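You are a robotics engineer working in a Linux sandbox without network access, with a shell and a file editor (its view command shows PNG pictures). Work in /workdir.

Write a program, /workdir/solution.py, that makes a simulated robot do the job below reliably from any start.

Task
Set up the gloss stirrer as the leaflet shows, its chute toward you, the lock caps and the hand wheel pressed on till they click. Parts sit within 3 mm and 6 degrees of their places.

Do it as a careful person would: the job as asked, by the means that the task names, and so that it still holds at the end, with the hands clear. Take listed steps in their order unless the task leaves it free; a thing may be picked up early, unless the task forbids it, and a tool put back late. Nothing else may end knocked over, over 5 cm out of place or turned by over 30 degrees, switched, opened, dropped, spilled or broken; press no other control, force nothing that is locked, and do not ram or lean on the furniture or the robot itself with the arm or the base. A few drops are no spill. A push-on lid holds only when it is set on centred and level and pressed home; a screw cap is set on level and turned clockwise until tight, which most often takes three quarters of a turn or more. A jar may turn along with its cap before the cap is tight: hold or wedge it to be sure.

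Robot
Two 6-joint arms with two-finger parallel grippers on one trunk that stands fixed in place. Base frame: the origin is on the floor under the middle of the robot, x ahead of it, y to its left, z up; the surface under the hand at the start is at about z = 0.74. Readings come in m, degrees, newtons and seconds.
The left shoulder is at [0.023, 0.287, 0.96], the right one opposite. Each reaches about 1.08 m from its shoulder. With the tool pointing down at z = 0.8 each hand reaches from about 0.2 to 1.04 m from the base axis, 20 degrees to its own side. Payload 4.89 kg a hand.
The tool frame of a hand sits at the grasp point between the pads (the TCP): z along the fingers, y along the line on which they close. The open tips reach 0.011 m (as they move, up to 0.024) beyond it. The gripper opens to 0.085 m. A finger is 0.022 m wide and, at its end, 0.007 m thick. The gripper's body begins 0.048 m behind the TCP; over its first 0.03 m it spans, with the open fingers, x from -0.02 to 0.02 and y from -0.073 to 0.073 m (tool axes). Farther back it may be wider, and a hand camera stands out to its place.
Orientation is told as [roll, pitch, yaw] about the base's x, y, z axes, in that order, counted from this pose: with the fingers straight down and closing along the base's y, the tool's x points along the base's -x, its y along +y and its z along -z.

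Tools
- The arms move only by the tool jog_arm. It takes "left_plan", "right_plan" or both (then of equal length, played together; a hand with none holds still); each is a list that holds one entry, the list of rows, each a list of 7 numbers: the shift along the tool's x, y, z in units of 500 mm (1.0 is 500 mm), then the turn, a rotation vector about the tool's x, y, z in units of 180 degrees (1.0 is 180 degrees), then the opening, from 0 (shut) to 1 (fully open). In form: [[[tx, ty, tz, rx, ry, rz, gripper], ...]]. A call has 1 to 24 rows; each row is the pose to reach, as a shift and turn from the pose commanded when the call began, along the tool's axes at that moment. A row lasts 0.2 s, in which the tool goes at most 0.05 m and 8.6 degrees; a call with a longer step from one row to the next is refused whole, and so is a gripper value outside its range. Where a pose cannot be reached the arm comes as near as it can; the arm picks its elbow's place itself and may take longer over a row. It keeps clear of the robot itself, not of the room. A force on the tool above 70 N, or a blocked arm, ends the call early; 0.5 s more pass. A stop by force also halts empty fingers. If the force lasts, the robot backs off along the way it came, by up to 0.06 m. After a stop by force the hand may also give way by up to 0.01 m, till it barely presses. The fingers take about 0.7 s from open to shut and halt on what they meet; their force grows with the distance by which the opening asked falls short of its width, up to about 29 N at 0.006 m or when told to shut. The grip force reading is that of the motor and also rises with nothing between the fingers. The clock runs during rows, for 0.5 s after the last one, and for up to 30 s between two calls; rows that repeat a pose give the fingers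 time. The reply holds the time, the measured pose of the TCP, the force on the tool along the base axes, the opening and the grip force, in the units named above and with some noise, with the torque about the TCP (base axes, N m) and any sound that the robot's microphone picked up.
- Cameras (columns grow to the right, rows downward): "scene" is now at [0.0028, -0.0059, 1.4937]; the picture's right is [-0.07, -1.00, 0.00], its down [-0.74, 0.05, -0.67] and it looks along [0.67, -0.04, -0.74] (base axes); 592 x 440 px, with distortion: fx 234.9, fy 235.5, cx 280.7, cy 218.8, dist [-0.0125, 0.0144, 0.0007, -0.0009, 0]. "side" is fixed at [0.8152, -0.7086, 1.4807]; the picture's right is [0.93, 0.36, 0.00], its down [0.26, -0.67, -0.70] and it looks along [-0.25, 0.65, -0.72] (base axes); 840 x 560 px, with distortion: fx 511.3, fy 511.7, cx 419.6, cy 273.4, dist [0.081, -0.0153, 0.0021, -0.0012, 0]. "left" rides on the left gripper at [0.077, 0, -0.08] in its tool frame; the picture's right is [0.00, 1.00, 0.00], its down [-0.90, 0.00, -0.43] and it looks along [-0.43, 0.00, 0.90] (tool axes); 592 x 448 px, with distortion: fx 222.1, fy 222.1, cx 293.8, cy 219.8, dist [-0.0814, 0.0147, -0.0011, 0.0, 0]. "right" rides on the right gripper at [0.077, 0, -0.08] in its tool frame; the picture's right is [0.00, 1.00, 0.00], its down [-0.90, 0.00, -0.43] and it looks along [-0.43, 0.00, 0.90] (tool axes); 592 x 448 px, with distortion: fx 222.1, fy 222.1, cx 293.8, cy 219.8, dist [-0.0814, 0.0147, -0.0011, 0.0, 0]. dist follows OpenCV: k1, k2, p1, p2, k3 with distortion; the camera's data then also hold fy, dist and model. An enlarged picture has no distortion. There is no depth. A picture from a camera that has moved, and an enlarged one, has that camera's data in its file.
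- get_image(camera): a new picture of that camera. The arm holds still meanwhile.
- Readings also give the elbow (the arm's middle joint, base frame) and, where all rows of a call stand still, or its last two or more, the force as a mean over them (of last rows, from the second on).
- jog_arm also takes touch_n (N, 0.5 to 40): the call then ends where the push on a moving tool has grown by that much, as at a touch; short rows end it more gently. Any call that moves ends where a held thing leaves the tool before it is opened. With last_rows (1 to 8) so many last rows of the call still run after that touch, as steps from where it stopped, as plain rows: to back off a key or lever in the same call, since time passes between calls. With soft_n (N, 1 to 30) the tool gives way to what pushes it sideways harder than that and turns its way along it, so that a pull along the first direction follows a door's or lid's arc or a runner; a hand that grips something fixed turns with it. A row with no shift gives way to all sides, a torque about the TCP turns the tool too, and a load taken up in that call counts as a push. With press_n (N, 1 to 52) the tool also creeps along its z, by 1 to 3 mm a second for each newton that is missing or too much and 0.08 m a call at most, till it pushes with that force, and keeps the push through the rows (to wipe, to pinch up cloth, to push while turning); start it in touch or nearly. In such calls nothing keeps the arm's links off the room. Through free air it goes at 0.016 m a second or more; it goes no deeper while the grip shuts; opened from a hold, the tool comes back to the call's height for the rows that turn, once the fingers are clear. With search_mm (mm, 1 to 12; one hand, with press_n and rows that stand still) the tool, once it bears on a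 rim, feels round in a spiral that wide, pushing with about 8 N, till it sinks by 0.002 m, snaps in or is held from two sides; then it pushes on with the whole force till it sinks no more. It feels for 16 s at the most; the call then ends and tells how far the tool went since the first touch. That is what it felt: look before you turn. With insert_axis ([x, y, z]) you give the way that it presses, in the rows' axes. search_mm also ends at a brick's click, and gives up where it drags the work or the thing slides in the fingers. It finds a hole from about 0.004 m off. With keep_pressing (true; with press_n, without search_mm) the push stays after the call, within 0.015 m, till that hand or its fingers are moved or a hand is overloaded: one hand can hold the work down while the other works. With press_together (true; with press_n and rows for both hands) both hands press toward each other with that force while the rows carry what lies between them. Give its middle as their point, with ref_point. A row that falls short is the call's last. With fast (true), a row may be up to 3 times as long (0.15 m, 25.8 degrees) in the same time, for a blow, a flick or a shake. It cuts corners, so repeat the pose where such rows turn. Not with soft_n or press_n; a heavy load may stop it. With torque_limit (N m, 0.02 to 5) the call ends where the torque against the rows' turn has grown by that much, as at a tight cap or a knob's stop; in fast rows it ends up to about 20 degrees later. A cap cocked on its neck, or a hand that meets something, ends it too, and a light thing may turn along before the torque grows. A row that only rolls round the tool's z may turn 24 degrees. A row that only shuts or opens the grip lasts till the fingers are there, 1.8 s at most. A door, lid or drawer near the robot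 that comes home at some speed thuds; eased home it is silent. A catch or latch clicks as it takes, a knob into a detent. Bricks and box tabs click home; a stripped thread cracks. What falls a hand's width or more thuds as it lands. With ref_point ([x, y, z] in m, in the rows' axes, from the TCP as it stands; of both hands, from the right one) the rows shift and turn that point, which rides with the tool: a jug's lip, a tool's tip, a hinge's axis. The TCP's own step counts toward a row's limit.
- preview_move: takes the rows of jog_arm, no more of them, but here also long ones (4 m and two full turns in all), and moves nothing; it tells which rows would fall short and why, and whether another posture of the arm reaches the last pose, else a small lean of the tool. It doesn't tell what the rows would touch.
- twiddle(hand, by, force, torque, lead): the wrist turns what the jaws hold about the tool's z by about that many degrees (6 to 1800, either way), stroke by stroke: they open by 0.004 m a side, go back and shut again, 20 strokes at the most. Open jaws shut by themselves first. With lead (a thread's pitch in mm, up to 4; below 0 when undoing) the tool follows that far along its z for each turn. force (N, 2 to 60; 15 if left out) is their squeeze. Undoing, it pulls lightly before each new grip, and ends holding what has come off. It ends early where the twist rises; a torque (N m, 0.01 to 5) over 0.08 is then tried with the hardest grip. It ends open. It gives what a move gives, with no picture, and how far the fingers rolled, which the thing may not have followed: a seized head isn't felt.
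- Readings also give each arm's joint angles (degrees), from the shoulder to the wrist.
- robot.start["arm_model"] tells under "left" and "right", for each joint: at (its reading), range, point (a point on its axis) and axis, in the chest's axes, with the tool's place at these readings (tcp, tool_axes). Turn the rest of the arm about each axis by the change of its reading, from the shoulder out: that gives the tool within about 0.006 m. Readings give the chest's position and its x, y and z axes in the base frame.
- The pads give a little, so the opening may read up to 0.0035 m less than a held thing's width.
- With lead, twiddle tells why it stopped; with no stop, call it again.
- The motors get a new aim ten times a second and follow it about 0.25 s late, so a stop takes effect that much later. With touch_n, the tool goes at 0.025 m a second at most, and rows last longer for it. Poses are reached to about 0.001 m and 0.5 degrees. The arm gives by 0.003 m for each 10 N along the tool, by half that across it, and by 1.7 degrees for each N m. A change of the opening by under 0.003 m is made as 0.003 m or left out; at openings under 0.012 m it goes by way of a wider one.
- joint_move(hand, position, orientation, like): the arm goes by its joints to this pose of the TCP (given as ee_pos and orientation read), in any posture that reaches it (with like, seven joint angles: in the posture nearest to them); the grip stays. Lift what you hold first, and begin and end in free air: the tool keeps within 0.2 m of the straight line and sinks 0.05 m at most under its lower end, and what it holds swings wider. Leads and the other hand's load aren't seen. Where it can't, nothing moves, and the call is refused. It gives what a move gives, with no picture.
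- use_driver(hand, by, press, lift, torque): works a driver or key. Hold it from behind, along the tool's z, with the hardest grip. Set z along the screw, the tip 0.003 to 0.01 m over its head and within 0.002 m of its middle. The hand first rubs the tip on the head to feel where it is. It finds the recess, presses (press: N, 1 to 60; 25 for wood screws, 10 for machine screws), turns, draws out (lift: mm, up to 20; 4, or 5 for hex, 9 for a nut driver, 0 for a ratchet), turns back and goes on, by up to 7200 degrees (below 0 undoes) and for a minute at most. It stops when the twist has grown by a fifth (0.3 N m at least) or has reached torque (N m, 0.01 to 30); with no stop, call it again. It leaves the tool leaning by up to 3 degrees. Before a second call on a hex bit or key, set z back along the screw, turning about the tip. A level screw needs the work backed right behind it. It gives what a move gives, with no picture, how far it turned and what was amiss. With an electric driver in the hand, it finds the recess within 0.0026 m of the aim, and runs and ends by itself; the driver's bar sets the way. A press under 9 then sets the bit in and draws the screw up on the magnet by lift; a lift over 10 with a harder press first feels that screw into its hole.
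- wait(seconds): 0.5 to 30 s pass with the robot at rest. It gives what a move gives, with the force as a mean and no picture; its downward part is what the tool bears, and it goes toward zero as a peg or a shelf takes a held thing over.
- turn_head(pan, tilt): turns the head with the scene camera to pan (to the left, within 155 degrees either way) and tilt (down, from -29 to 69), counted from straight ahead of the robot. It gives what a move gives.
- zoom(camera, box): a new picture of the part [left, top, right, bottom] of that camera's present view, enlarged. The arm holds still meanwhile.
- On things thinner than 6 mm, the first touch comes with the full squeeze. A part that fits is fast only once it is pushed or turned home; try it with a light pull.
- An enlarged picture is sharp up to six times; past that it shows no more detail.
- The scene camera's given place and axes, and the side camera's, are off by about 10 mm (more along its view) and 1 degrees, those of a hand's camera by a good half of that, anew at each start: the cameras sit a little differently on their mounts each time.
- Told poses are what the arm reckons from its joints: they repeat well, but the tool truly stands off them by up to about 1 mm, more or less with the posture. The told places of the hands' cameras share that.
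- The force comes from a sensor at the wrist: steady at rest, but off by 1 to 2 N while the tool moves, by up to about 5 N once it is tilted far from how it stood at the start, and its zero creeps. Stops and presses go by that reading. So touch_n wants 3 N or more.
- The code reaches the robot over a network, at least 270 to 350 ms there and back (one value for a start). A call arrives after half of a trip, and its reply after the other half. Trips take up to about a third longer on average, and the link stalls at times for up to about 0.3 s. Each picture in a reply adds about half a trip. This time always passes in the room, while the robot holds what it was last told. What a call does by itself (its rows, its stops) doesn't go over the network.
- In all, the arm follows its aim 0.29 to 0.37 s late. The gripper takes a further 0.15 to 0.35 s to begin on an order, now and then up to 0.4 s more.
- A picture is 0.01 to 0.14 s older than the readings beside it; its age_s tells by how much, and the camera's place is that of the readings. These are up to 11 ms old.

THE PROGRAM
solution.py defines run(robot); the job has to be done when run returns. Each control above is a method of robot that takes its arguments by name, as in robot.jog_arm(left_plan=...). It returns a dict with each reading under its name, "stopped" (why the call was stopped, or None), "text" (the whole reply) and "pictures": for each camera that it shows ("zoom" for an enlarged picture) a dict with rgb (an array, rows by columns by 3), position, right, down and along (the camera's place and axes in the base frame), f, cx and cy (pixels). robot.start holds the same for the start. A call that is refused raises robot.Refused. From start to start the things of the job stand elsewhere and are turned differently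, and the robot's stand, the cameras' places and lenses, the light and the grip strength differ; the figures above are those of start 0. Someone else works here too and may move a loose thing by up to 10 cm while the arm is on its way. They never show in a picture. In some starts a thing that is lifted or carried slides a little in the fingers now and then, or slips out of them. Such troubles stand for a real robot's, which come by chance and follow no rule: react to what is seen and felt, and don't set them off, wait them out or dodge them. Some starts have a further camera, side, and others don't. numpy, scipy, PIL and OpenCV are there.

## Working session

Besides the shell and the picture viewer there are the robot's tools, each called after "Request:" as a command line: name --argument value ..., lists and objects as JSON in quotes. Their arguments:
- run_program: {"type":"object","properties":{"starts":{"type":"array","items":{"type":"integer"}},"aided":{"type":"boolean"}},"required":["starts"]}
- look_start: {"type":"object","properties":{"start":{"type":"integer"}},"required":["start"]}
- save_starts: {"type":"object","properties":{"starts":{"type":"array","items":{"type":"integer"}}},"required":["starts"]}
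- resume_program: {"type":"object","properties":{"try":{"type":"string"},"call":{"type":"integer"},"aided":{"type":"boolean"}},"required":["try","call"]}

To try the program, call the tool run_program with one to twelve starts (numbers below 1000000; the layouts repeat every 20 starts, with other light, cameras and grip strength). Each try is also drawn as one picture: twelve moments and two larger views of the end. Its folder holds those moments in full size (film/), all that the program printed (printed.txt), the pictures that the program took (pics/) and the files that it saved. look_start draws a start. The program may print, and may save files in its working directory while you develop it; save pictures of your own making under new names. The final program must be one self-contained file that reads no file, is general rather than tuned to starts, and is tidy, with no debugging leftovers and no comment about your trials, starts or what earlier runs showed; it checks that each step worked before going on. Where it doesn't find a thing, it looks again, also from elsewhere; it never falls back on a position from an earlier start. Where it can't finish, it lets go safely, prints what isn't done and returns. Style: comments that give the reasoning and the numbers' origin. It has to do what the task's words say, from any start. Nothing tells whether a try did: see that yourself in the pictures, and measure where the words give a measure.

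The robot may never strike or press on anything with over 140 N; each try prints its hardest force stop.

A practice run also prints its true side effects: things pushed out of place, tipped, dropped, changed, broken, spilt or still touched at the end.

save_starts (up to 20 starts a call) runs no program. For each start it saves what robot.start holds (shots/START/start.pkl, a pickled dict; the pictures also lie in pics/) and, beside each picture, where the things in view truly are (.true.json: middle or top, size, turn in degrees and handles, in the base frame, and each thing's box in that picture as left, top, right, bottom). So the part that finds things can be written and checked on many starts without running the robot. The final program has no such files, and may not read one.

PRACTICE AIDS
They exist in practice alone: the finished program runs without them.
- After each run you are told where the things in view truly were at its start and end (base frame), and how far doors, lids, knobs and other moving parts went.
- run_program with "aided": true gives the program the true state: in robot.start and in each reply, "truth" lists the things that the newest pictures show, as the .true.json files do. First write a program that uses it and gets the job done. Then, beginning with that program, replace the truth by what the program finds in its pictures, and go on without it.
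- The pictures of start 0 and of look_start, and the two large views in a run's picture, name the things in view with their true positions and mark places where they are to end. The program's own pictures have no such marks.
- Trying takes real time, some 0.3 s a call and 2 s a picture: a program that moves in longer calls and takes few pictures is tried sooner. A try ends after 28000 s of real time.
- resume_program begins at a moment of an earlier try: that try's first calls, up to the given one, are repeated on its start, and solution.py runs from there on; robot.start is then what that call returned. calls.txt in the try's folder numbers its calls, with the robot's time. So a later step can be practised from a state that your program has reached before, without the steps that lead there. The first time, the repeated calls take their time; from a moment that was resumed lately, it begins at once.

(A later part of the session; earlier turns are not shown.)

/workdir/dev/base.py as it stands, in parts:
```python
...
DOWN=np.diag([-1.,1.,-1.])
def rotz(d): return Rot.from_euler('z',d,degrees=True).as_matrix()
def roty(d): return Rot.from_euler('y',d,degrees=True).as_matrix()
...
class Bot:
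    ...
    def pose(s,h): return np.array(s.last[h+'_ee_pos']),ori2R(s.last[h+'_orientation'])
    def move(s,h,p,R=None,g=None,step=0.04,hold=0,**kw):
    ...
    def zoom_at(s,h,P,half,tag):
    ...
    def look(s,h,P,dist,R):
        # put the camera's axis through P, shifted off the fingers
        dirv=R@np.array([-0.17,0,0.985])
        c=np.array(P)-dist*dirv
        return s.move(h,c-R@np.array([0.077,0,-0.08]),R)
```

```bash
cd /workdir; ls runs/003_start0 . ; cat > dev/tile.py <<'EOF'
import sys,cv2,numpy as np,os
# usage: tile.py out cols scale files...
out,cols,sc=sys.argv[1],int(sys.argv[2]),float(sys.argv[3])
ims=[]
for f in sys.argv[4:]:
    im=cv2.imread(f); im=cv2.resize(im,(int(592*sc),int(448*sc)),interpolation=cv2.INTER_AREA if sc<1 else cv2.INTER_CUBIC)
    cv2.putText(im,os.path.basename(f)[:-4],(2,14),0,0.5,(0,255,0),1); ims.append(im)
while len(ims)%cols: ims.append(np.zeros_like(ims[0]))
cv2.imwrite(out,np.vstack([np.hstack(ims[i:i+cols]) for i in range(0,len(ims),cols)]))
EOF
D=runs/003_start0; python3 dev/tile.py /tmp/a.png 3 0.9 $(find $D -name 'v_leaf*.png'|sort)
```

```text
.:
dev
pics
runs
shots
solution.py
start0

runs/003_start0:
calls.txt
film
film.png
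pics
printed.txt
shots.pkl
solution.py
v_bowl_side.png
v_bowl_top.png
v_bush_side.png
v_bush_top.png
v_cap_side.png
v_cap_top.png
v_chute_side.png
v_chute_top.png
v_leaf0.png
v_leaf1.png
v_leaf2.png
v_leaf3.png
v_leaf4.png
v_leaf5.png
v_lid_side.png
v_lid_top.png
v_pad_side.png
v_pad_top.png
v_postL.png
v_postL_side.png
v_stand_side.png
v_stand_top.png
v_wheel_side.png
v_wheel_top.png
```

View /tmp/a.png

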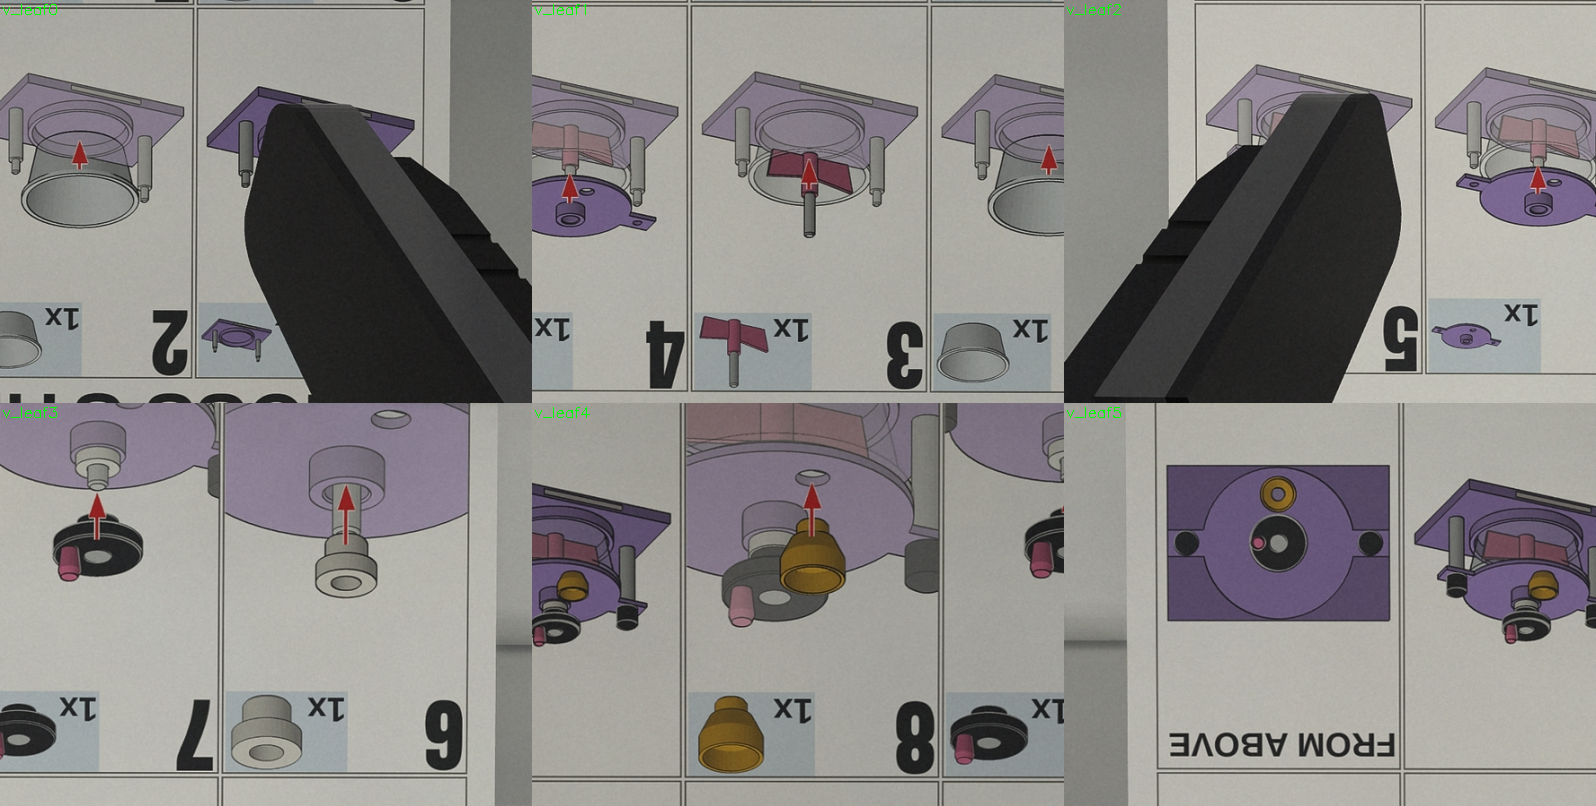

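```bash
cd /workdir/runs/003_start0; python3 ../../dev/tile.py /tmp/a.png 3 0.9 v_stand_top.png v_stand_side.png v_postL.png v_postL_side.png v_lid_top.png v_lid_side.png v_bush_top.png v_bush_side.png v_cap_side.png;  python3 ../../dev/tile.py /tmp/b.png 3 0.9 v_wheel_top.png v_wheel_side.png v_cap_top.png v_bowl_top.png v_bowl_side.png v_pad_top.png v_pad_side.png v_chute_top.png v_chute_side.png
```

```text
(no output)
```

View /tmp/a.png

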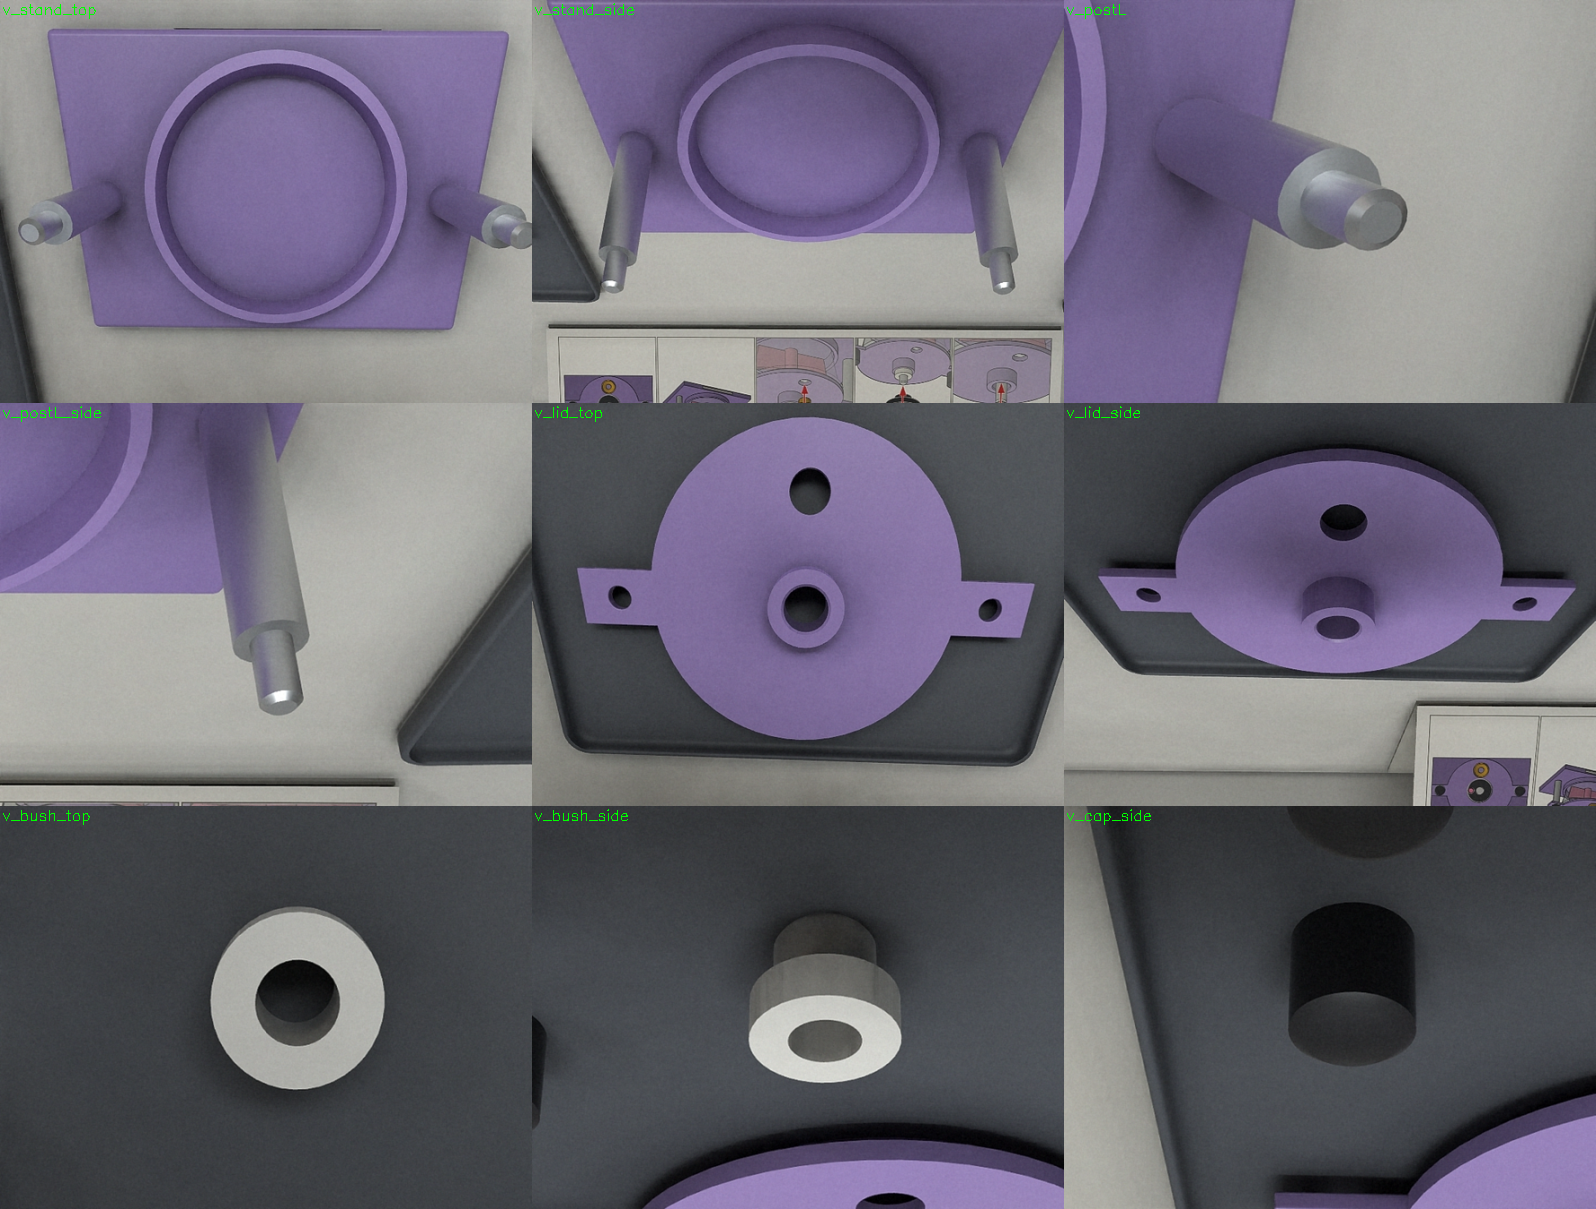

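View /tmp/b.png

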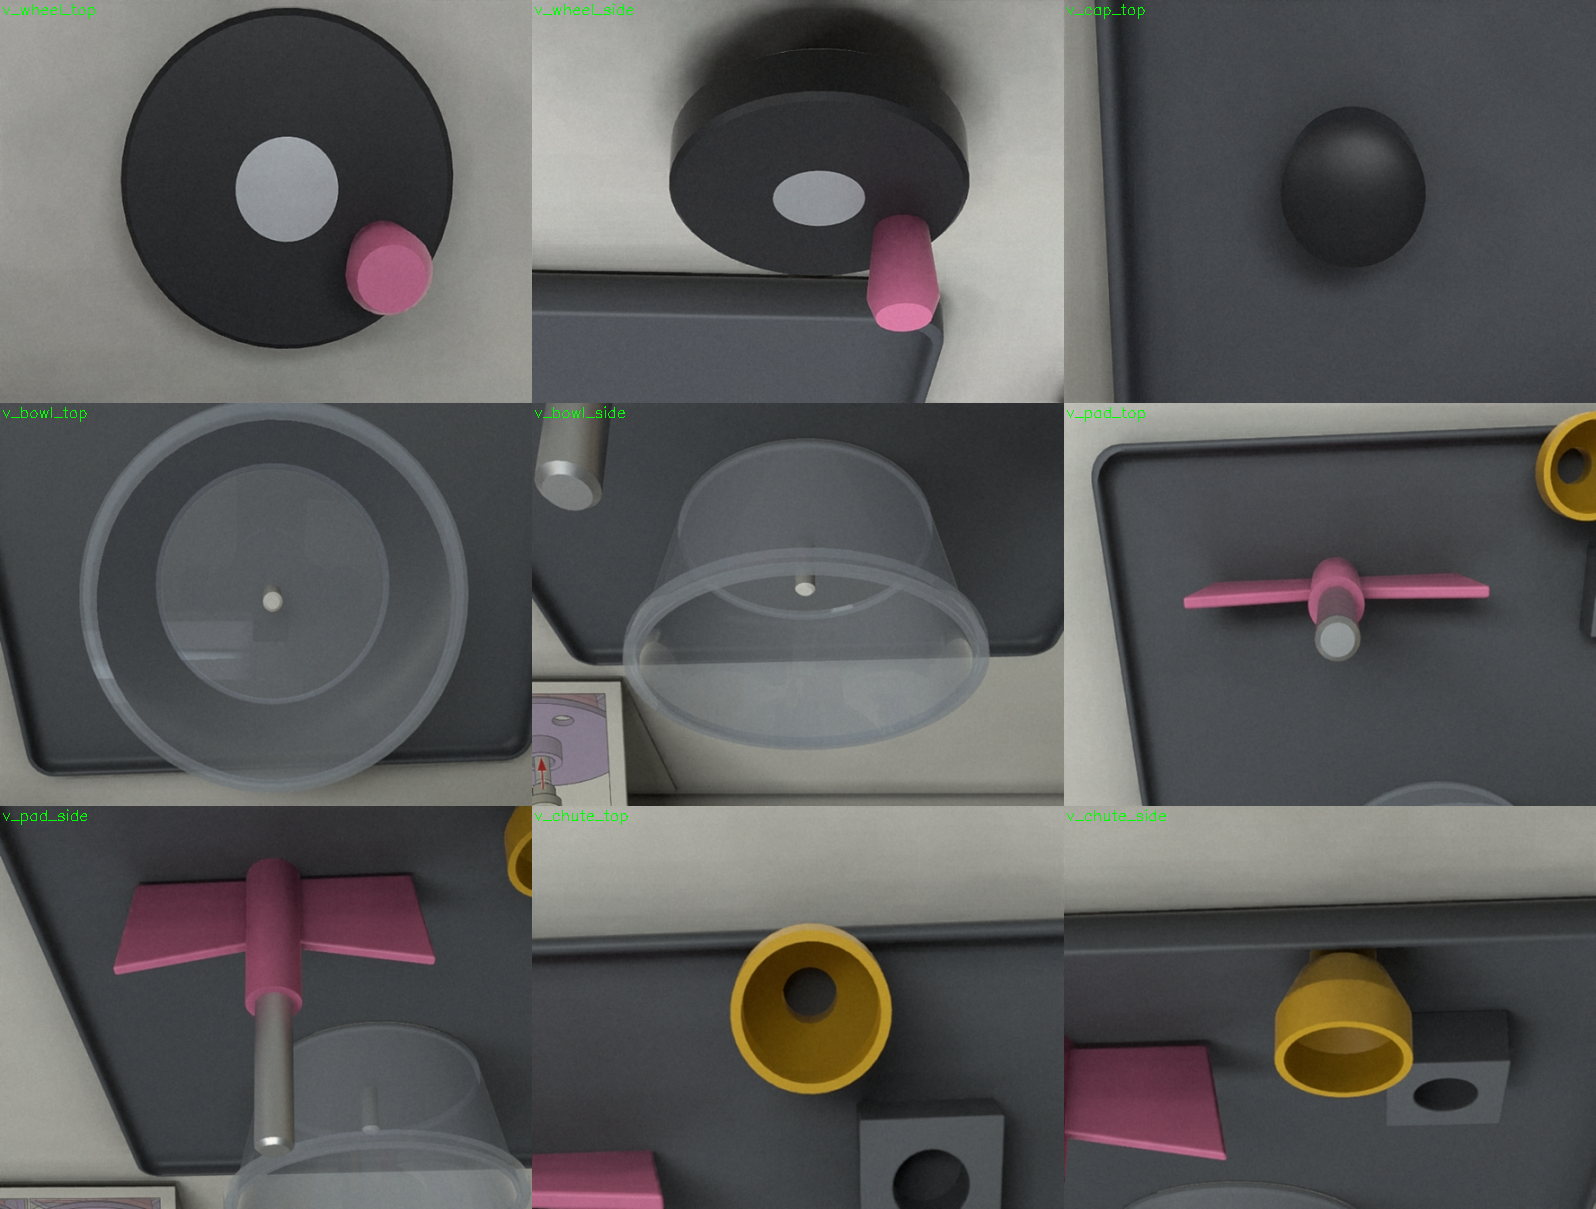

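```bash
cd /workdir; cat > dev/e2.py <<'EOF'
def run(robot):
    b=Bot(robot)
    T={t['name']:np.array(t['centre']) for t in robot.start['truth']}
    S=T['stirrer stand']
    b.move('left',[0.5,0.45,1.05],DOWN)
    def views(h,P,k,hw,lst,d):
        for i,(yaw,pit) in enumerate(lst):
            R=rotz(yaw)@roty(pit)@DOWN
            r=b.look(h,P,d,R)
            if r['stopped']: print(k,i,r['stopped'])
            b.zoom_at(h,P,hw,f'{k}_{i}')
    L=[(0,0),(0,-35),(70,-30),(90,0),(150,0),(45,10),(-45,10),(-90,0),(-70,-30)]
    views('right',S-[0,0,0.02],'stand',0.125,L,0.26)
    views('right',T['stirrer lid'],'lid',0.115,L,0.22)
    M=[(0,0),(0,-50),(70,-45),(-70,-45)]
    for n,k,hw in [('shaft bushing','bush',0.03),('lock cap','cap',0.03),('hand wheel','wheel',0.04)]:
        views('right',T[n],k,hw,M,0.2)
    r=robot.zoom(camera='right',box=[200,100,400,300]); print({k:(v if k!='rgb' else v.shape) for k,v in r['pictures']['zoom'].items()})
    r=robot.zoom(camera='right',box=[0,0,592,448]); print({k:(v if k!='rgb' else v.shape) for k,v in r['pictures']['zoom'].items()})
    r=robot.zoom(camera='right',box=[200,100,300,400]); print({k:(v if k!='rgb' else v.shape) for k,v in r['pictures']['zoom'].items()})
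    b.move('right',[0.5,-0.45,1.05],DOWN)
    views('left',S-[0,0,0.02],'standL',0.125,L,0.26)
    for n,k,hw in [('stirrer bowl','bowl',0.1),('stirring paddle','pad',0.08),('glitter chute','chute',0.03)]:
        views('left',T[n],k,hw,M,0.27)
    b.move('left',[0.45,0.1,0.9],DOWN)
    for g in (1,0.6,0.3,0):
        r=b.move('left',[0.45,0.1,0.9],DOWN,g=g,hold=6); print(r['left_finger_gap'],r['left_ee_pos'],r['left_orientation'])
        p,R=b.pose('left'); b.zoom_at('left',p,0.07,f'fing_{g}')
    pickle.dump(b.shots,open('shots.pkl','wb'))
EOF
cat dev/base.py dev/e2.py > solution.py
```

```text
(no output)
```

Request:
run_program --starts '[0]' --aided true

```text
start 0: the program ran to its end; ended at 196 s after 116 calls; force stops 0; side effects: none; picture: runs/004_start0/film.png
truly, at the start (base frame, m): stirrer bowl middle [0.774, 0.276, 0.777], turned -88.0 degrees; stirring paddle middle [0.641, 0.231, 0.795], turned -88.0 degrees; stirrer lid middle [0.755, -0.309, 0.757], turned -92.0 degrees; shaft bushing middle [0.627, -0.326, 0.754], turned -92.0 degrees; glitter chute middle [0.601, 0.313, 0.759], turned 93.0 degrees; lock cap middle [0.602, -0.39, 0.754], turned -92.0 degrees; lock cap middle [0.654, -0.391, 0.754], turned -92.0 degrees; hand wheel middle [0.511, -0.21, 0.76], turned 57.0 degrees; stirrer lid tray middle [0.703, -0.308, 0.746], turned -92.0 degrees; stirrer stand middle [0.688, -0.04, 0.789], turned -90.0 degrees; bowl tray middle [0.724, 0.274, 0.751], turned -88.0 degrees; stirrer leaflet middle [0.988, -0.04, 0.873], turned -90.0 degrees
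truly, at the end (base frame, m): stirrer bowl middle [0.774, 0.276, 0.777], turned -88.0 degrees; stirring paddle middle [0.641, 0.231, 0.795], turned -88.0 degrees; stirrer lid middle [0.755, -0.309, 0.757], turned -92.0 degrees; shaft bushing middle [0.627, -0.326, 0.754], turned -92.0 degrees; glitter chute middle [0.601, 0.313, 0.759], turned 93.0 degrees; lock cap middle [0.602, -0.39, 0.754], turned -92.0 degrees; lock cap middle [0.654, -0.391, 0.754], turned -92.0 degrees; hand wheel middle [0.511, -0.21, 0.76], turned 57.0 degrees; stirrer stand middle [0.688, -0.04, 0.789], turned -90.0 degrees; bowl tray middle [0.724, 0.274, 0.751], turned -88.0 degrees; stirrer lid tray middle [0.703, -0.308, 0.746], turned -92.0 degrees
{'position': array([ 0.4548, -0.0577,  0.8753]), 'right': array([ 0.9404,  0.3401, -0.0033]), 'down': array([ 0.1175, -0.3156,  0.9416]), 'along': array([ 0.3193, -0.8859, -0.3368]), 'f': 482.2, 'cx': 281.5, 'cy': 270.6, 'age_s': 0.019, 'rgb': (450, 592, 3)}
{'position': array([ 0.4548, -0.0577,  0.8753]), 'right': array([ 0.9403,  0.3402, -0.0033]), 'down': array([ 0.1175, -0.3155,  0.9416]), 'along': array([ 0.3194, -0.8858, -0.3367]), 'f': 198.0, 'cx': 293.5, 'cy': 219.8, 'age_s': 0.047, 'rgb': (450, 592, 3)}
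{'position': array([ 0.4548, -0.0577,  0.8753]), 'right': array([ 0.9403,  0.3402, -0.0033]), 'down': array([ 0.1175, -0.3155,  0.9416]), 'along': array([ 0.3194, -0.8858, -0.3367]), 'f': 315.1, 'cx': 362.5, 'cy': 176.1, 'age_s': 0.018, 'rgb': (450, 592, 3)}
0.0853 [0.4495, 0.1003, 0.8996] [-0.1, 0.4, 0.1]
0.0511 [0.4506, 0.1003, 0.8995] [-0.1, -0.1, 0.1]
0.0252 [0.4497, 0.0994, 0.9004] [-0.1, -0.1, 0.1]
0.0 [0.4498, 0.1007, 0.9004] [-0.1, -0.2, 0.1]
```

```bash
cd /workdir; cat > dev/vis0.py <<'EOF'
import numpy as np, cv2, pickle
from scipy.spatial.transform import Rotation as Rot
from scipy.optimize import least_squares
def rotz(d): return Rot.from_euler('z',d,degrees=True).as_matrix()
def rv(v): return Rot.from_rotvec(v).as_matrix()
class View:
    def __init__(s,pic,hand):
        s.rgb=pic['rgb']; s.img=cv2.GaussianBlur(s.rgb.astype(np.float32),(0,0),0.8)
        s.f=pic['f']; s.cx=pic['cx']; s.cy=pic['cy']; s.hand=hand
        A=np.array([pic['right'],pic['down'],pic['along']]).T
        u,_,vt=np.linalg.svd(A); s.A=u@vt; s.c=np.array(pic['position'])*1000
    def cam(s,m): return s.A@rv(m[:3]/1000), s.c+s.A@m[3:6]
    def project(s,P,m):
        A,c=s.cam(m); q=(P-c)@A
        f=s.f*(1+(m[6]/1000 if len(m)>6 else 0))
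        return q[:,:2]/q[:,2:]*f+[s.cx,s.cy]
class Shape:
    def __init__(s,turned,lines=(),boxes=(),clear=False,n=48,skip=None):
        s.turned=[(np.array(o,float),np.array(p,float)) for o,p in turned]; s.lines=lines; s.boxes=boxes; s.clear=clear; s.n=n; s.skip=skip
        s._g=None
    def grids(s):
        if s._g is None:
            s._g=[]
            for o,p in s.turned:
                g=np.zeros((int(p[:,1].max()*4)+12,int(p[:,0].max()*4)+12),np.uint8)
                q=p.copy(); q[q[:,0]==0,0]=-5
                cv2.fillPoly(g,[np.round((q*4+[0,4])*16).astype(np.int32)],1,shift=4)
                s._g.append(cv2.erode(g,np.ones((5,5),np.uint8)))
        return s._g
    def inside(s,Q):
        out=np.zeros(Q.shape[:-1],bool)
        for (o,p),g in zip(s.turned,s.grids()):
            r=np.clip(np.round(np.hypot(Q[...,0]-o[0],Q[...,1]-o[1])*4),0,g.shape[1]-1).astype(int)
            z=np.clip(np.round(Q[...,2]*4+4),0,g.shape[0]-1).astype(int)
            out|=g[z,r]>0
        for lo,hi in s.boxes: out|=np.all((Q>np.array(lo)+.4)&(Q<np.array(hi)-.4),-1)
        return out
    def samples(s,c,vis=True):
        P=[];T=[];K=[];ID=[]
        for k,(o,p) in enumerate(s.turned):
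            d=np.roll(p,-1,0)-p; N=np.stack([d[:,1],-d[:,0]],1); N/=np.linalg.norm(N,axis=1)[:,None]+1e-9
            e=c-[o[0],o[1],0]; rho=np.hypot(e[0],e[1]); phi=np.arctan2(e[1],e[0])
            th=np.arange(s.n)*2*np.pi/s.n
            for i,(r,z) in enumerate(p):
                if r>0:
                    P.append(np.stack([o[0]+r*np.cos(th),o[1]+r*np.sin(th),z+0*th],1)); T.append(np.stack([-np.sin(th),np.cos(th),0*th],1))
                    f=[N[j,0]*(rho*np.cos(th-phi)-r)+N[j,1]*(e[2]-z)>0 for j in (i-1,i)]
                    K.append((f[0]!=f[1])|((N[i-1]@N[i]<0.85)&f[0])|s.clear); ID+=[f'{k}c{i}']*s.n
                j=(i+1)%len(p)
                if N[i,0]>0.3 and r>0:
                    cs=(N[i,0]*r-N[i,1]*(e[2]-z))/(N[i,0]*rho+1e-9)
                    t=np.linspace(.15,.85,6)[:,None]; q=p[i]+t*d[i]
                    for sg in(1,-1):
                        a=phi+sg*np.arccos(np.clip(cs,-1,1))
                        P.append(np.stack([o[0]+q[:,0]*np.cos(a),o[1]+q[:,0]*np.sin(a),q[:,1]],1))
                        u=np.array([d[i,0]*np.cos(a),d[i,0]*np.sin(a),d[i,1]]); T.append(np.tile(u/np.linalg.norm(u),(6,1))); K.append(np.full(6,abs(cs)<0.97)); ID+=[f'{k}s{i}']*6
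        for k,(a,b) in enumerate(s.lines):
            a=np.array(a,float);b=np.array(b,float); t=np.linspace(.1,.9,10)[:,None]
            P.append(a+t*(b-a)); T.append(np.tile((b-a)/np.linalg.norm(b-a),(10,1))); K.append(np.ones(10,bool)); ID+=[f'l{k}']*10
        P=np.vstack(P);T=np.vstack(T);K=np.concatenate(K); ID=np.array(ID)
        if vis:
            if s.skip: K&=~s.skip(P,ID)
            if not s.clear:
                u=c-P; u/=np.linalg.norm(u,axis=1)[:,None]
                t=np.r_[np.arange(0,20,.7),np.arange(20,150,2.)]
                K&=~s.inside(P[:,None]+t[None,:,None]*u[:,None]).any(1)
        return P,T,K,ID
def find_edges(v,uv,n,L):
    t=np.stack([-n[:,1],n[:,0]],1); s=np.arange(-L-1,L+1.01,.5)
    pr=0
    for k in(-2,-1,0,1,2):
        q=(uv[:,None]+s[None,:,None]*n[:,None]+k*t[:,None]).astype(np.float32)
        pr=pr+cv2.remap(v.img,q[...,0],q[...,1],cv2.INTER_LINEAR,borderMode=cv2.BORDER_REPLICATE)/5
    g=np.linalg.norm(pr[:,2:]-pr[:,:-2],axis=2); s=s[1:-1]
    pk=(g[:,1:-1]>=g[:,:-2])&(g[:,1:-1]>g[:,2:])
    sc=pk*np.minimum(g[:,1:-1],12)*np.exp(-.5*(s[1:-1]/(L*.6))**2)
    i=sc.argmax(1)+1; a=np.arange(len(i)); g0,g1,g2=g[a,i-1],g[a,i],g[a,i+1]
    off=s[i]+.5*.5*(g0-g2)/np.minimum(g0-2*g1+g2,-1e-6)
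    return off,g1*(sc.max(1)>0)
def draw(v,shape,R,p,m,sc=1):
    A,c=v.cam(m); P,T,K,ID=shape.samples(R.T@(c-p)); uv=v.project(P[K]@R.T+p,m)
    im=cv2.resize(np.ascontiguousarray(v.rgb[...,::-1]),None,fx=sc,fy=sc,interpolation=cv2.INTER_CUBIC)
    for q in uv: cv2.circle(im,tuple(np.round(((q+.5)*sc-.5)*16).astype(int).tolist()),14,(0,255,0),-1,cv2.LINE_AA,4)
    return im
def tiles(ims,cols,fn,sc=1):
    ims=[cv2.resize(i,None,fx=sc,fy=sc,interpolation=cv2.INTER_AREA) for i in ims]
    while len(ims)%cols: ims.append(np.zeros_like(ims[0]))
    cv2.imwrite(fn,np.vstack([np.hstack(ims[i:i+cols]) for i in range(0,len(ims),cols)]))
def solve(views,mk,D,free,pose,m,freem,Ls,thr=3,verbose=True):
    """pose=[x,y,z,yaw]"""
    D=dict(D); pose=np.array(pose,float); m=np.array(m,float)
    for L in Ls:
        sh=mk(D); R=rotz(pose[3]); p=pose[:3]; obs=[]
        for v in views:
            A,c=v.cam(m); co=R.T@(c-p); P,T,K,ID=sh.samples(co)
            uv=v.project(P@R.T+p,m); t=v.project((P+.1*T)@R.T+p,m)-uv; t/=np.linalg.norm(t,axis=1)[:,None]+1e-12; n=np.stack([-t[:,1],t[:,0]],1)
            K&=(uv[:,0]>4)&(uv[:,0]<587)&(uv[:,1]>4)&(uv[:,1]<445)
            off,g=find_edges(v,uv,n,L); K&=g>thr
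            obs.append((v,co,K,(uv+off[:,None]*n)[K],n[K],ID[K]))
        def unpack(x):
            mm=m.copy(); mm[freem]+=x[4:4+len(freem)]
            DD=dict(D); 
            for k,dx in zip(free,x[4+len(freem):]): DD[k]+=dx
            return pose+x[:4],mm,DD
        def res(x):
            ps,mm,DD=unpack(x); s2=mk(DD); R=rotz(ps[3])
            return np.concatenate([((v.project(s2.samples(co,False)[0][K]@R.T+ps[:3],mm)-e)*n).sum(1) for v,co,K,e,n,_ in obs]+[x*0.05])
        r=least_squares(res,np.zeros(4+len(freem)+len(free)),loss='cauchy',f_scale=max(.4,L/6),diff_step=None,max_nfev=12)
        pose,m,D=unpack(r.x)
    if verbose:
        print('pose',pose.round(2),'m',m.round(2),'med',np.median(abs(r.fun)).round(3)); print({k:round(D[k],2) for k in free})
        ID=np.concatenate([o[5] for o in obs]); f=r.fun[:len(ID)]
        print({str(k):(int((ID==k).sum()),round(float(np.median(f[ID==k])),2),round(float(np.median(abs(f[ID==k]))),2)) for k in np.unique(ID)})
    return pose,m,D
EOF
cat > dev/meas.py <<'EOF'
import sys; sys.path.insert(0,'dev')
from vis0 import *
sh=pickle.load(open('runs/004_start0/shots.pkl','rb'))
V=lambda k:[View(s['pic'],s['h']) for s in sh if s['tag'].split('_')[0]==k]
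def lid(D):
    t=D['t'];e=D['e'];w=D['w']
    L=[]
    for sg in(1,-1):
        L+=[((-w,sg*70,t),(-w,sg*e,t)),((w,sg*70,t),(w,sg*e,t)),((-w,sg*e,t),(w,sg*e,t))]
    ring=lambda r:[(r,0),(r+.01,0),(r+.01,t),(r,t)]
    def skip(P,ID): return (np.isin(ID,['0c1','0c2'])&(abs(P[:,0])<w+2))|np.isin(ID,['0c0','0c1','0s1','0c3'])|np.array([i[0] in'123' and i[1:]!='c3' for i in ID])
    return Shape([((0,0),[(D['b'],0),(D['R'],0),(D['R'],t),(D['h'],t),(D['h'],D['H']),(D['b'],D['H'])]),((0,D['p']),ring(D['pr'])),((0,-D['p']),ring(D['pr'])),((-D['c'],0),ring(D['cr']))],L,skip=skip)
DL=dict(t=6,e=100,w=12,b=9.3,R=68.5,h=16,H=26,p=82,pr=5.2,c=44,cr=8.4)
if __name__=='__main__':
    vs=V('lid'); m=np.zeros(7)
    pose,m,D=solve(vs,lid,DL,[],[755,-309,744,-2],m,[0,1,2,3,4,5],[25,18,12,8])
    pose,m,D=solve(vs,lid,D,[k for k in DL if k!='t'],pose,m,[0,1,2,3,4,5],[8,5,3,2])
    tiles([draw(v,lid(D),rotz(pose[3]),pose[:3],m) for v in vs],3,'/tmp/a.png',0.85)
    pose,m,D=solve(vs,lid,D,[k for k in DL if k!='t'],pose,m,[0,1,2,3,4,5,6],[2,2])
EOF
time python3 dev/meas.py
```

```text
pose [ 753.17 -309.71  747.93   -1.88] m [ 6.91 -5.56 -3.85 -2.53  1.93  8.39  0.  ] med 0.74
{}
{'0c2': (378, 0.05, 0.35), '0c4': (385, 0.98, 1.62), '0c5': (421, -0.25, 1.12), '0s3': (84, -0.03, 0.47), '1c3': (353, 0.86, 1.0), '2c3': (348, 0.95, 1.19), '3c3': (432, 0.28, 0.44), 'l0': (72, -0.13, 0.23), 'l1': (76, 0.19, 0.36), 'l2': (70, -1.04, 1.04), 'l3': (70, 0.03, 0.37), 'l4': (75, -0.24, 0.53), 'l5': (68, 1.12, 1.12)}
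pose [ 753.08 -309.72  747.9    -2.28] m [ -3.84 -10.51   2.24  -2.     3.66  -6.52   0.  ] med 0.268
{'e': np.float64(106.62), 'w': np.float64(12.78), 'b': np.float64(9.89), 'R': np.float64(73.21), 'h': np.float64(17.13), 'H': np.float64(21.53), 'p': np.float64(88.66), 'pr': np.float64(5.36), 'c': np.float64(47.03), 'cr': np.float64(8.85)}
{'0c2': (376, -0.01, 0.29), '0c4': (418, -0.01, 0.3), '0c5': (432, -0.0, 0.32), '0s3': (83, 0.02, 0.31), '1c3': (352, -0.04, 0.22), '2c3': (346, 0.05, 0.31), '3c3': (432, -0.01, 0.24), 'l0': (75, 0.02, 0.22), 'l1': (78, 0.04, 0.3), 'l2': (70, -0.04, 0.1), 'l3': (73, -0.09, 0.26), 'l4': (76, -0.15, 0.36), 'l5': (68, 0.02, 0.26)}
pose [ 753.08 -309.73  747.83   -2.27] m [ -3.62 -10.39   2.02  -2.02   4.1   -8.65   3.74] med 0.272
{'e': np.float64(107.3), 'w': np.float64(12.85), 'b': np.float64(9.96), 'R': np.float64(73.68), 'h': np.float64(17.24), 'H': np.float64(21.68), 'p': np.float64(89.23), 'pr': np.float64(5.39), 'c': np.float64(47.34), 'cr': np.float64(8.91)}
{'0c2': (376, 0.01, 0.3), '0c4': (418, -0.01, 0.31), '0c5': (432, -0.01, 0.33), '0s3': (82, 0.02, 0.33), '1c3': (353, -0.05, 0.22), '2c3': (346, 0.04, 0.3), '3c3': (432, -0.01, 0.25), 'l0': (75, 0.03, 0.25), 'l1': (78, 0.03, 0.25), 'l2': (70, -0.08, 0.15), 'l3': (74, -0.06, 0.25), 'l4': (77, -0.13, 0.39), 'l5': (68, 0.05, 0.23)}
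real	0m14.904s
user	0m22.029s
sys	0m0.216s
```

View /tmp/a.png

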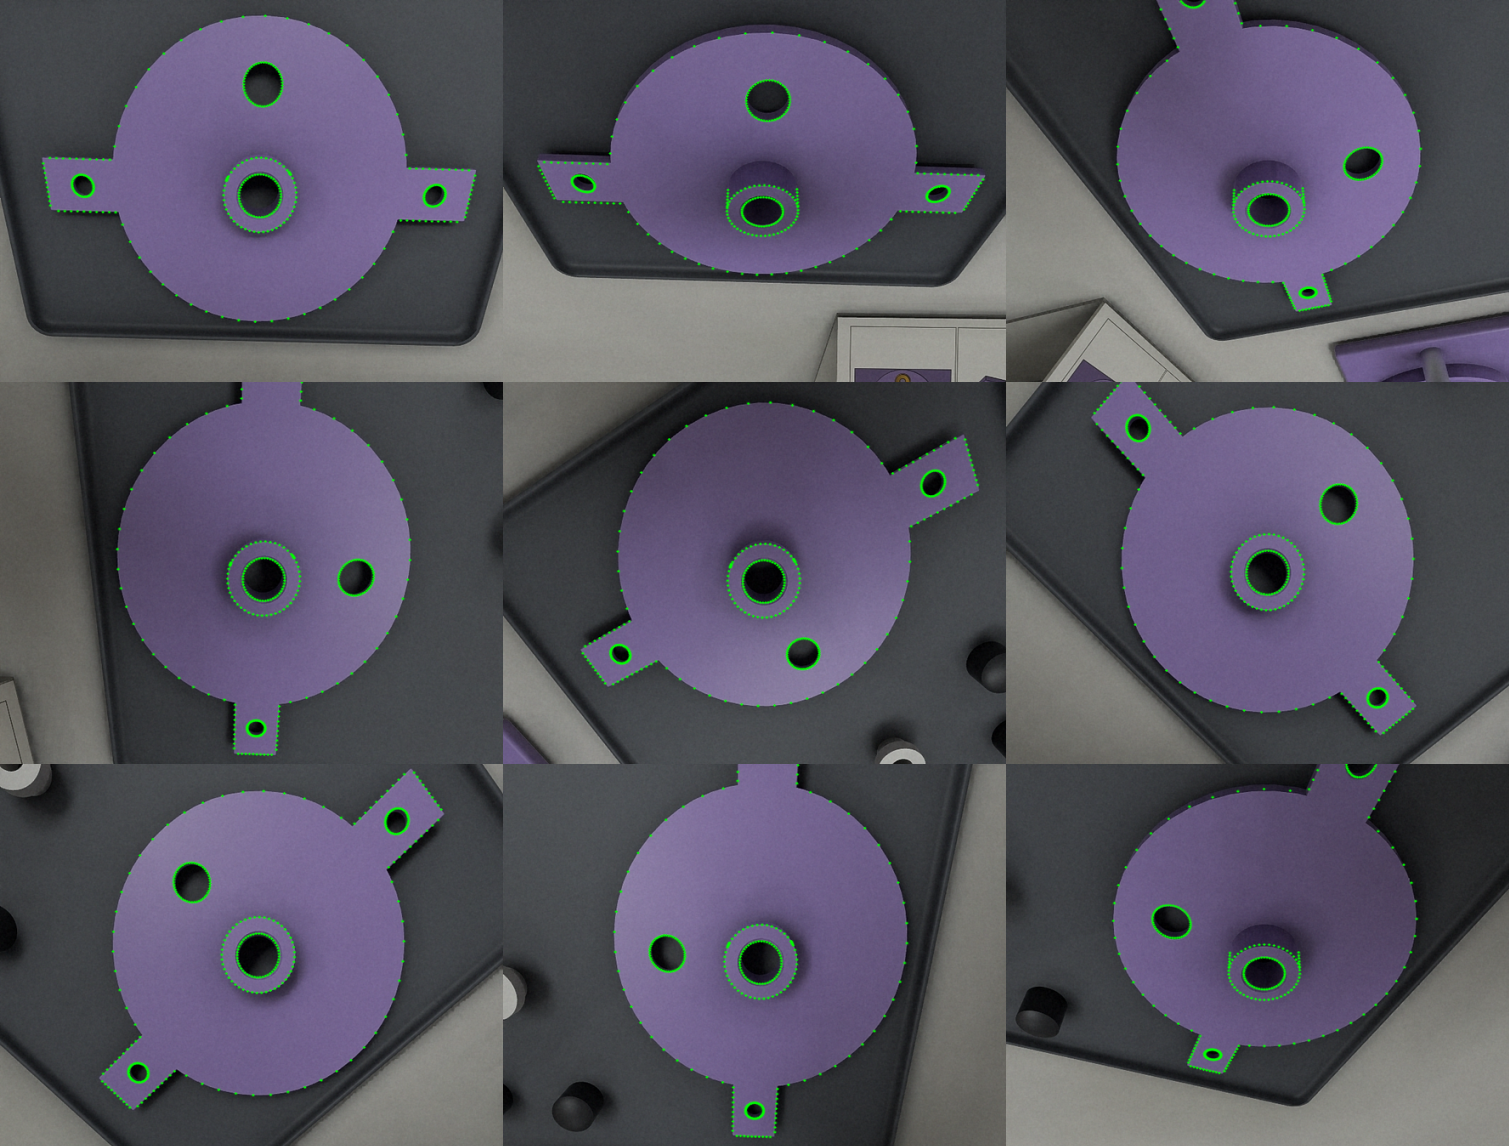

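```bash
cd /workdir; cat > dev/meas2.py <<'EOF'
import sys; sys.path.insert(0,'dev')
from meas import *
np.set_printoptions(suppress=True,legacy='1.25')
DL.update(t=11,H=26,p=83,pr=5,R=68.6)
vs=V('lid'); m=np.array([-3.8,-10.5,2.2,-2,1,5,0])
pose,m,D=solve(vs,lid,DL,[],[753,-309.7,743,-2.3],m,[0,1,2,3,4,5],[12,8],verbose=False)
pose,m,D=solve(vs,lid,D,[k for k in DL if k not in'te'],pose,m,[0,1,2,3,4,5],[5,3,2])
def stand(D):
    t=D['t'];a=D['a'];b=D['b']
    L=[((-a,-b,t),(-a,b,t)),((a,-b,t),(a,b,t)),((-a,-b,t),(a,-b,t)),((-a,b,t),(a,b,t))]
    post=[(0,t),(D['r1'],t),(D['r1'],D['z1']),(D['r2'],D['z1']),(D['r2'],D['z2']),(D['r3'],97),(0,97)]
    def skip(P,ID): return np.isin(ID,['1c1','2c1','1c3','2c3'])
    return Shape([((0,0),[(D['ri'],t),(D['ro'],t),(D['ro'],D['h']),(D['ri'],D['h'])]),((0,D['p']),post),((0,-D['p']),post)],L,skip=skip)
DS=dict(t=10,a=70,b=100,ri=51,ro=57,h=24,p=83,r1=8,r2=4.3,r3=3,z1=80,z2=95.5)
vs=V('stand')
pose,m,D=solve(vs,stand,DS,[],[688,-40,740,0],m,[],[8],verbose=False)
pose,m,D=solve(vs,stand,D,[k for k in DS],pose,m,[],[8,5,3,2])
tiles([draw(v,stand(D),rotz(pose[3]),pose[:3],m,1.5) for v in vs[:4]],2,'/tmp/a.png',0.85)
pose,m2,D=solve(vs,stand,D,[],pose,m,[0,1,2,3,4,5],[3,2])
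pose,mL,D=solve(V('standL'),stand,D,[],pose,m*0,[0,1,2,3,4,5],[25,18,12,8,5,3,2])
pickle.dump((m,m2,mL),open('/tmp/m.pkl','wb'))
EOF
time python3 dev/meas2.py
```

```text
pose [ 753.17 -309.71  743.16   -2.28] m [ -3.78 -10.53   2.24  -1.87  -0.17   6.96   0.  ] med 0.275
{'w': 11.99, 'b': 9.28, 'R': 68.66, 'h': 16.06, 'H': 25.57, 'p': 83.16, 'pr': 5.03, 'c': 44.11, 'cr': 8.3}
{'0c2': (375, -0.01, 0.27), '0c4': (418, -0.0, 0.34), '0c5': (432, 0.01, 0.33), '0s3': (83, 0.03, 0.35), '1c3': (351, -0.02, 0.24), '2c3': (346, 0.04, 0.3), '3c3': (432, -0.01, 0.25), 'l0': (73, 0.04, 0.23), 'l1': (76, 0.08, 0.22), 'l2': (70, -0.03, 0.15), 'l3': (70, -0.16, 0.27), 'l4': (74, -0.13, 0.35), 'l5': (68, 0.01, 0.17)}
pose [686.62 -40.67 739.78  -0.6 ] m [ -3.78 -10.53   2.24  -1.87  -0.17   6.96   0.  ] med 0.471
{'t': 12.57, 'a': 69.69, 'b': 99.48, 'ri': 51.06, 'ro': 56.14, 'h': 25.49, 'p': 83.09, 'r1': 7.94, 'r2': 4.5, 'r3': 2.97, 'z1': 79.81, 'z2': 95.43}
{'0c0': (256, -0.51, 0.91), '0c1': (13, -0.41, 1.21), '0c2': (424, -0.05, 0.37), '0c3': (255, 0.36, 0.85), '0s1': (34, -0.29, 0.57), '1c2': (278, 0.04, 0.38), '1c4': (266, 0.08, 0.47), '1c5': (264, 0.07, 0.44), '1s1': (90, -0.26, 0.32), '1s3': (80, -0.47, 0.66), '1s4': (12, -0.54, 0.9), '2c2': (274, -0.07, 0.43), '2c4': (251, -0.1, 0.43), '2c5': (245, -0.09, 0.41), '2s1': (87, -0.3, 0.42), '2s3': (78, -0.15, 0.64), '2s4': (12, -0.51, 1.68), 'l0': (74, 0.6, 0.61), 'l1': (86, 0.97, 1.05), 'l2': (50, 0.08, 0.4), 'l3': (54, 0.02, 0.3)}
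pose [686.59 -40.59 739.32   0.1 ] m [-4.53 -4.27 -8.5  -2.51 -0.56  7.33  0.  ] med 0.369
{}
{'0c0': (260, -0.62, 0.95), '0c1': (8, 0.26, 0.36), '0c2': (424, -0.05, 0.26), '0c3': (256, 0.45, 0.82), '0s1': (35, -0.11, 0.84), '1c2': (281, 0.02, 0.35), '1c4': (265, 0.09, 0.29), '1c5': (268, 0.11, 0.27), '1s1': (90, -0.09, 0.24), '1s3': (80, -0.09, 0.27), '1s4': (12, -0.18, 1.24), '2c2': (277, -0.07, 0.3), '2c4': (260, 0.0, 0.31), '2c5': (254, -0.04, 0.31), '2s1': (89, -0.02, 0.29), '2s3': (81, 0.14, 0.28), '2s4': (12, 0.17, 0.69), 'l0': (81, 0.42, 0.5), 'l1': (86, 0.92, 0.94), 'l2': (50, -0.27, 0.31), 'l3': (54, 0.34, 0.47)}
pose [688.32 -39.66 739.61  -0.09] m [-6.95 -4.04  1.74 -1.72  2.34 -8.7   0.  ] med 0.366
{}
{'0c0': (253, -0.29, 0.77), '0c1': (13, 0.0, 1.3), '0c2': (424, -0.02, 0.26), '0c3': (236, 0.31, 0.69), '0s1': (35, -0.19, 0.8), '1c2': (305, -0.04, 0.3), '1c4': (294, 0.08, 0.31), '1c5': (328, 0.08, 0.37), '1s1': (84, -0.01, 0.23), '1s3': (83, -0.15, 0.39), '1s4': (24, -0.28, 0.57), '2c2': (300, -0.05, 0.3), '2c4': (299, 0.05, 0.33), '2c5': (317, 0.07, 0.31), '2s1': (101, -0.16, 0.32), '2s3': (80, 0.02, 0.5), '2s4': (24, -0.02, 0.39), 'l0': (83, 0.18, 0.48), 'l1': (84, 0.62, 0.67), 'l2': (55, -0.07, 0.24), 'l3': (57, 0.39, 0.46)}
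real	0m23.638s
user	0m38.628s
sys	0m0.160s
```

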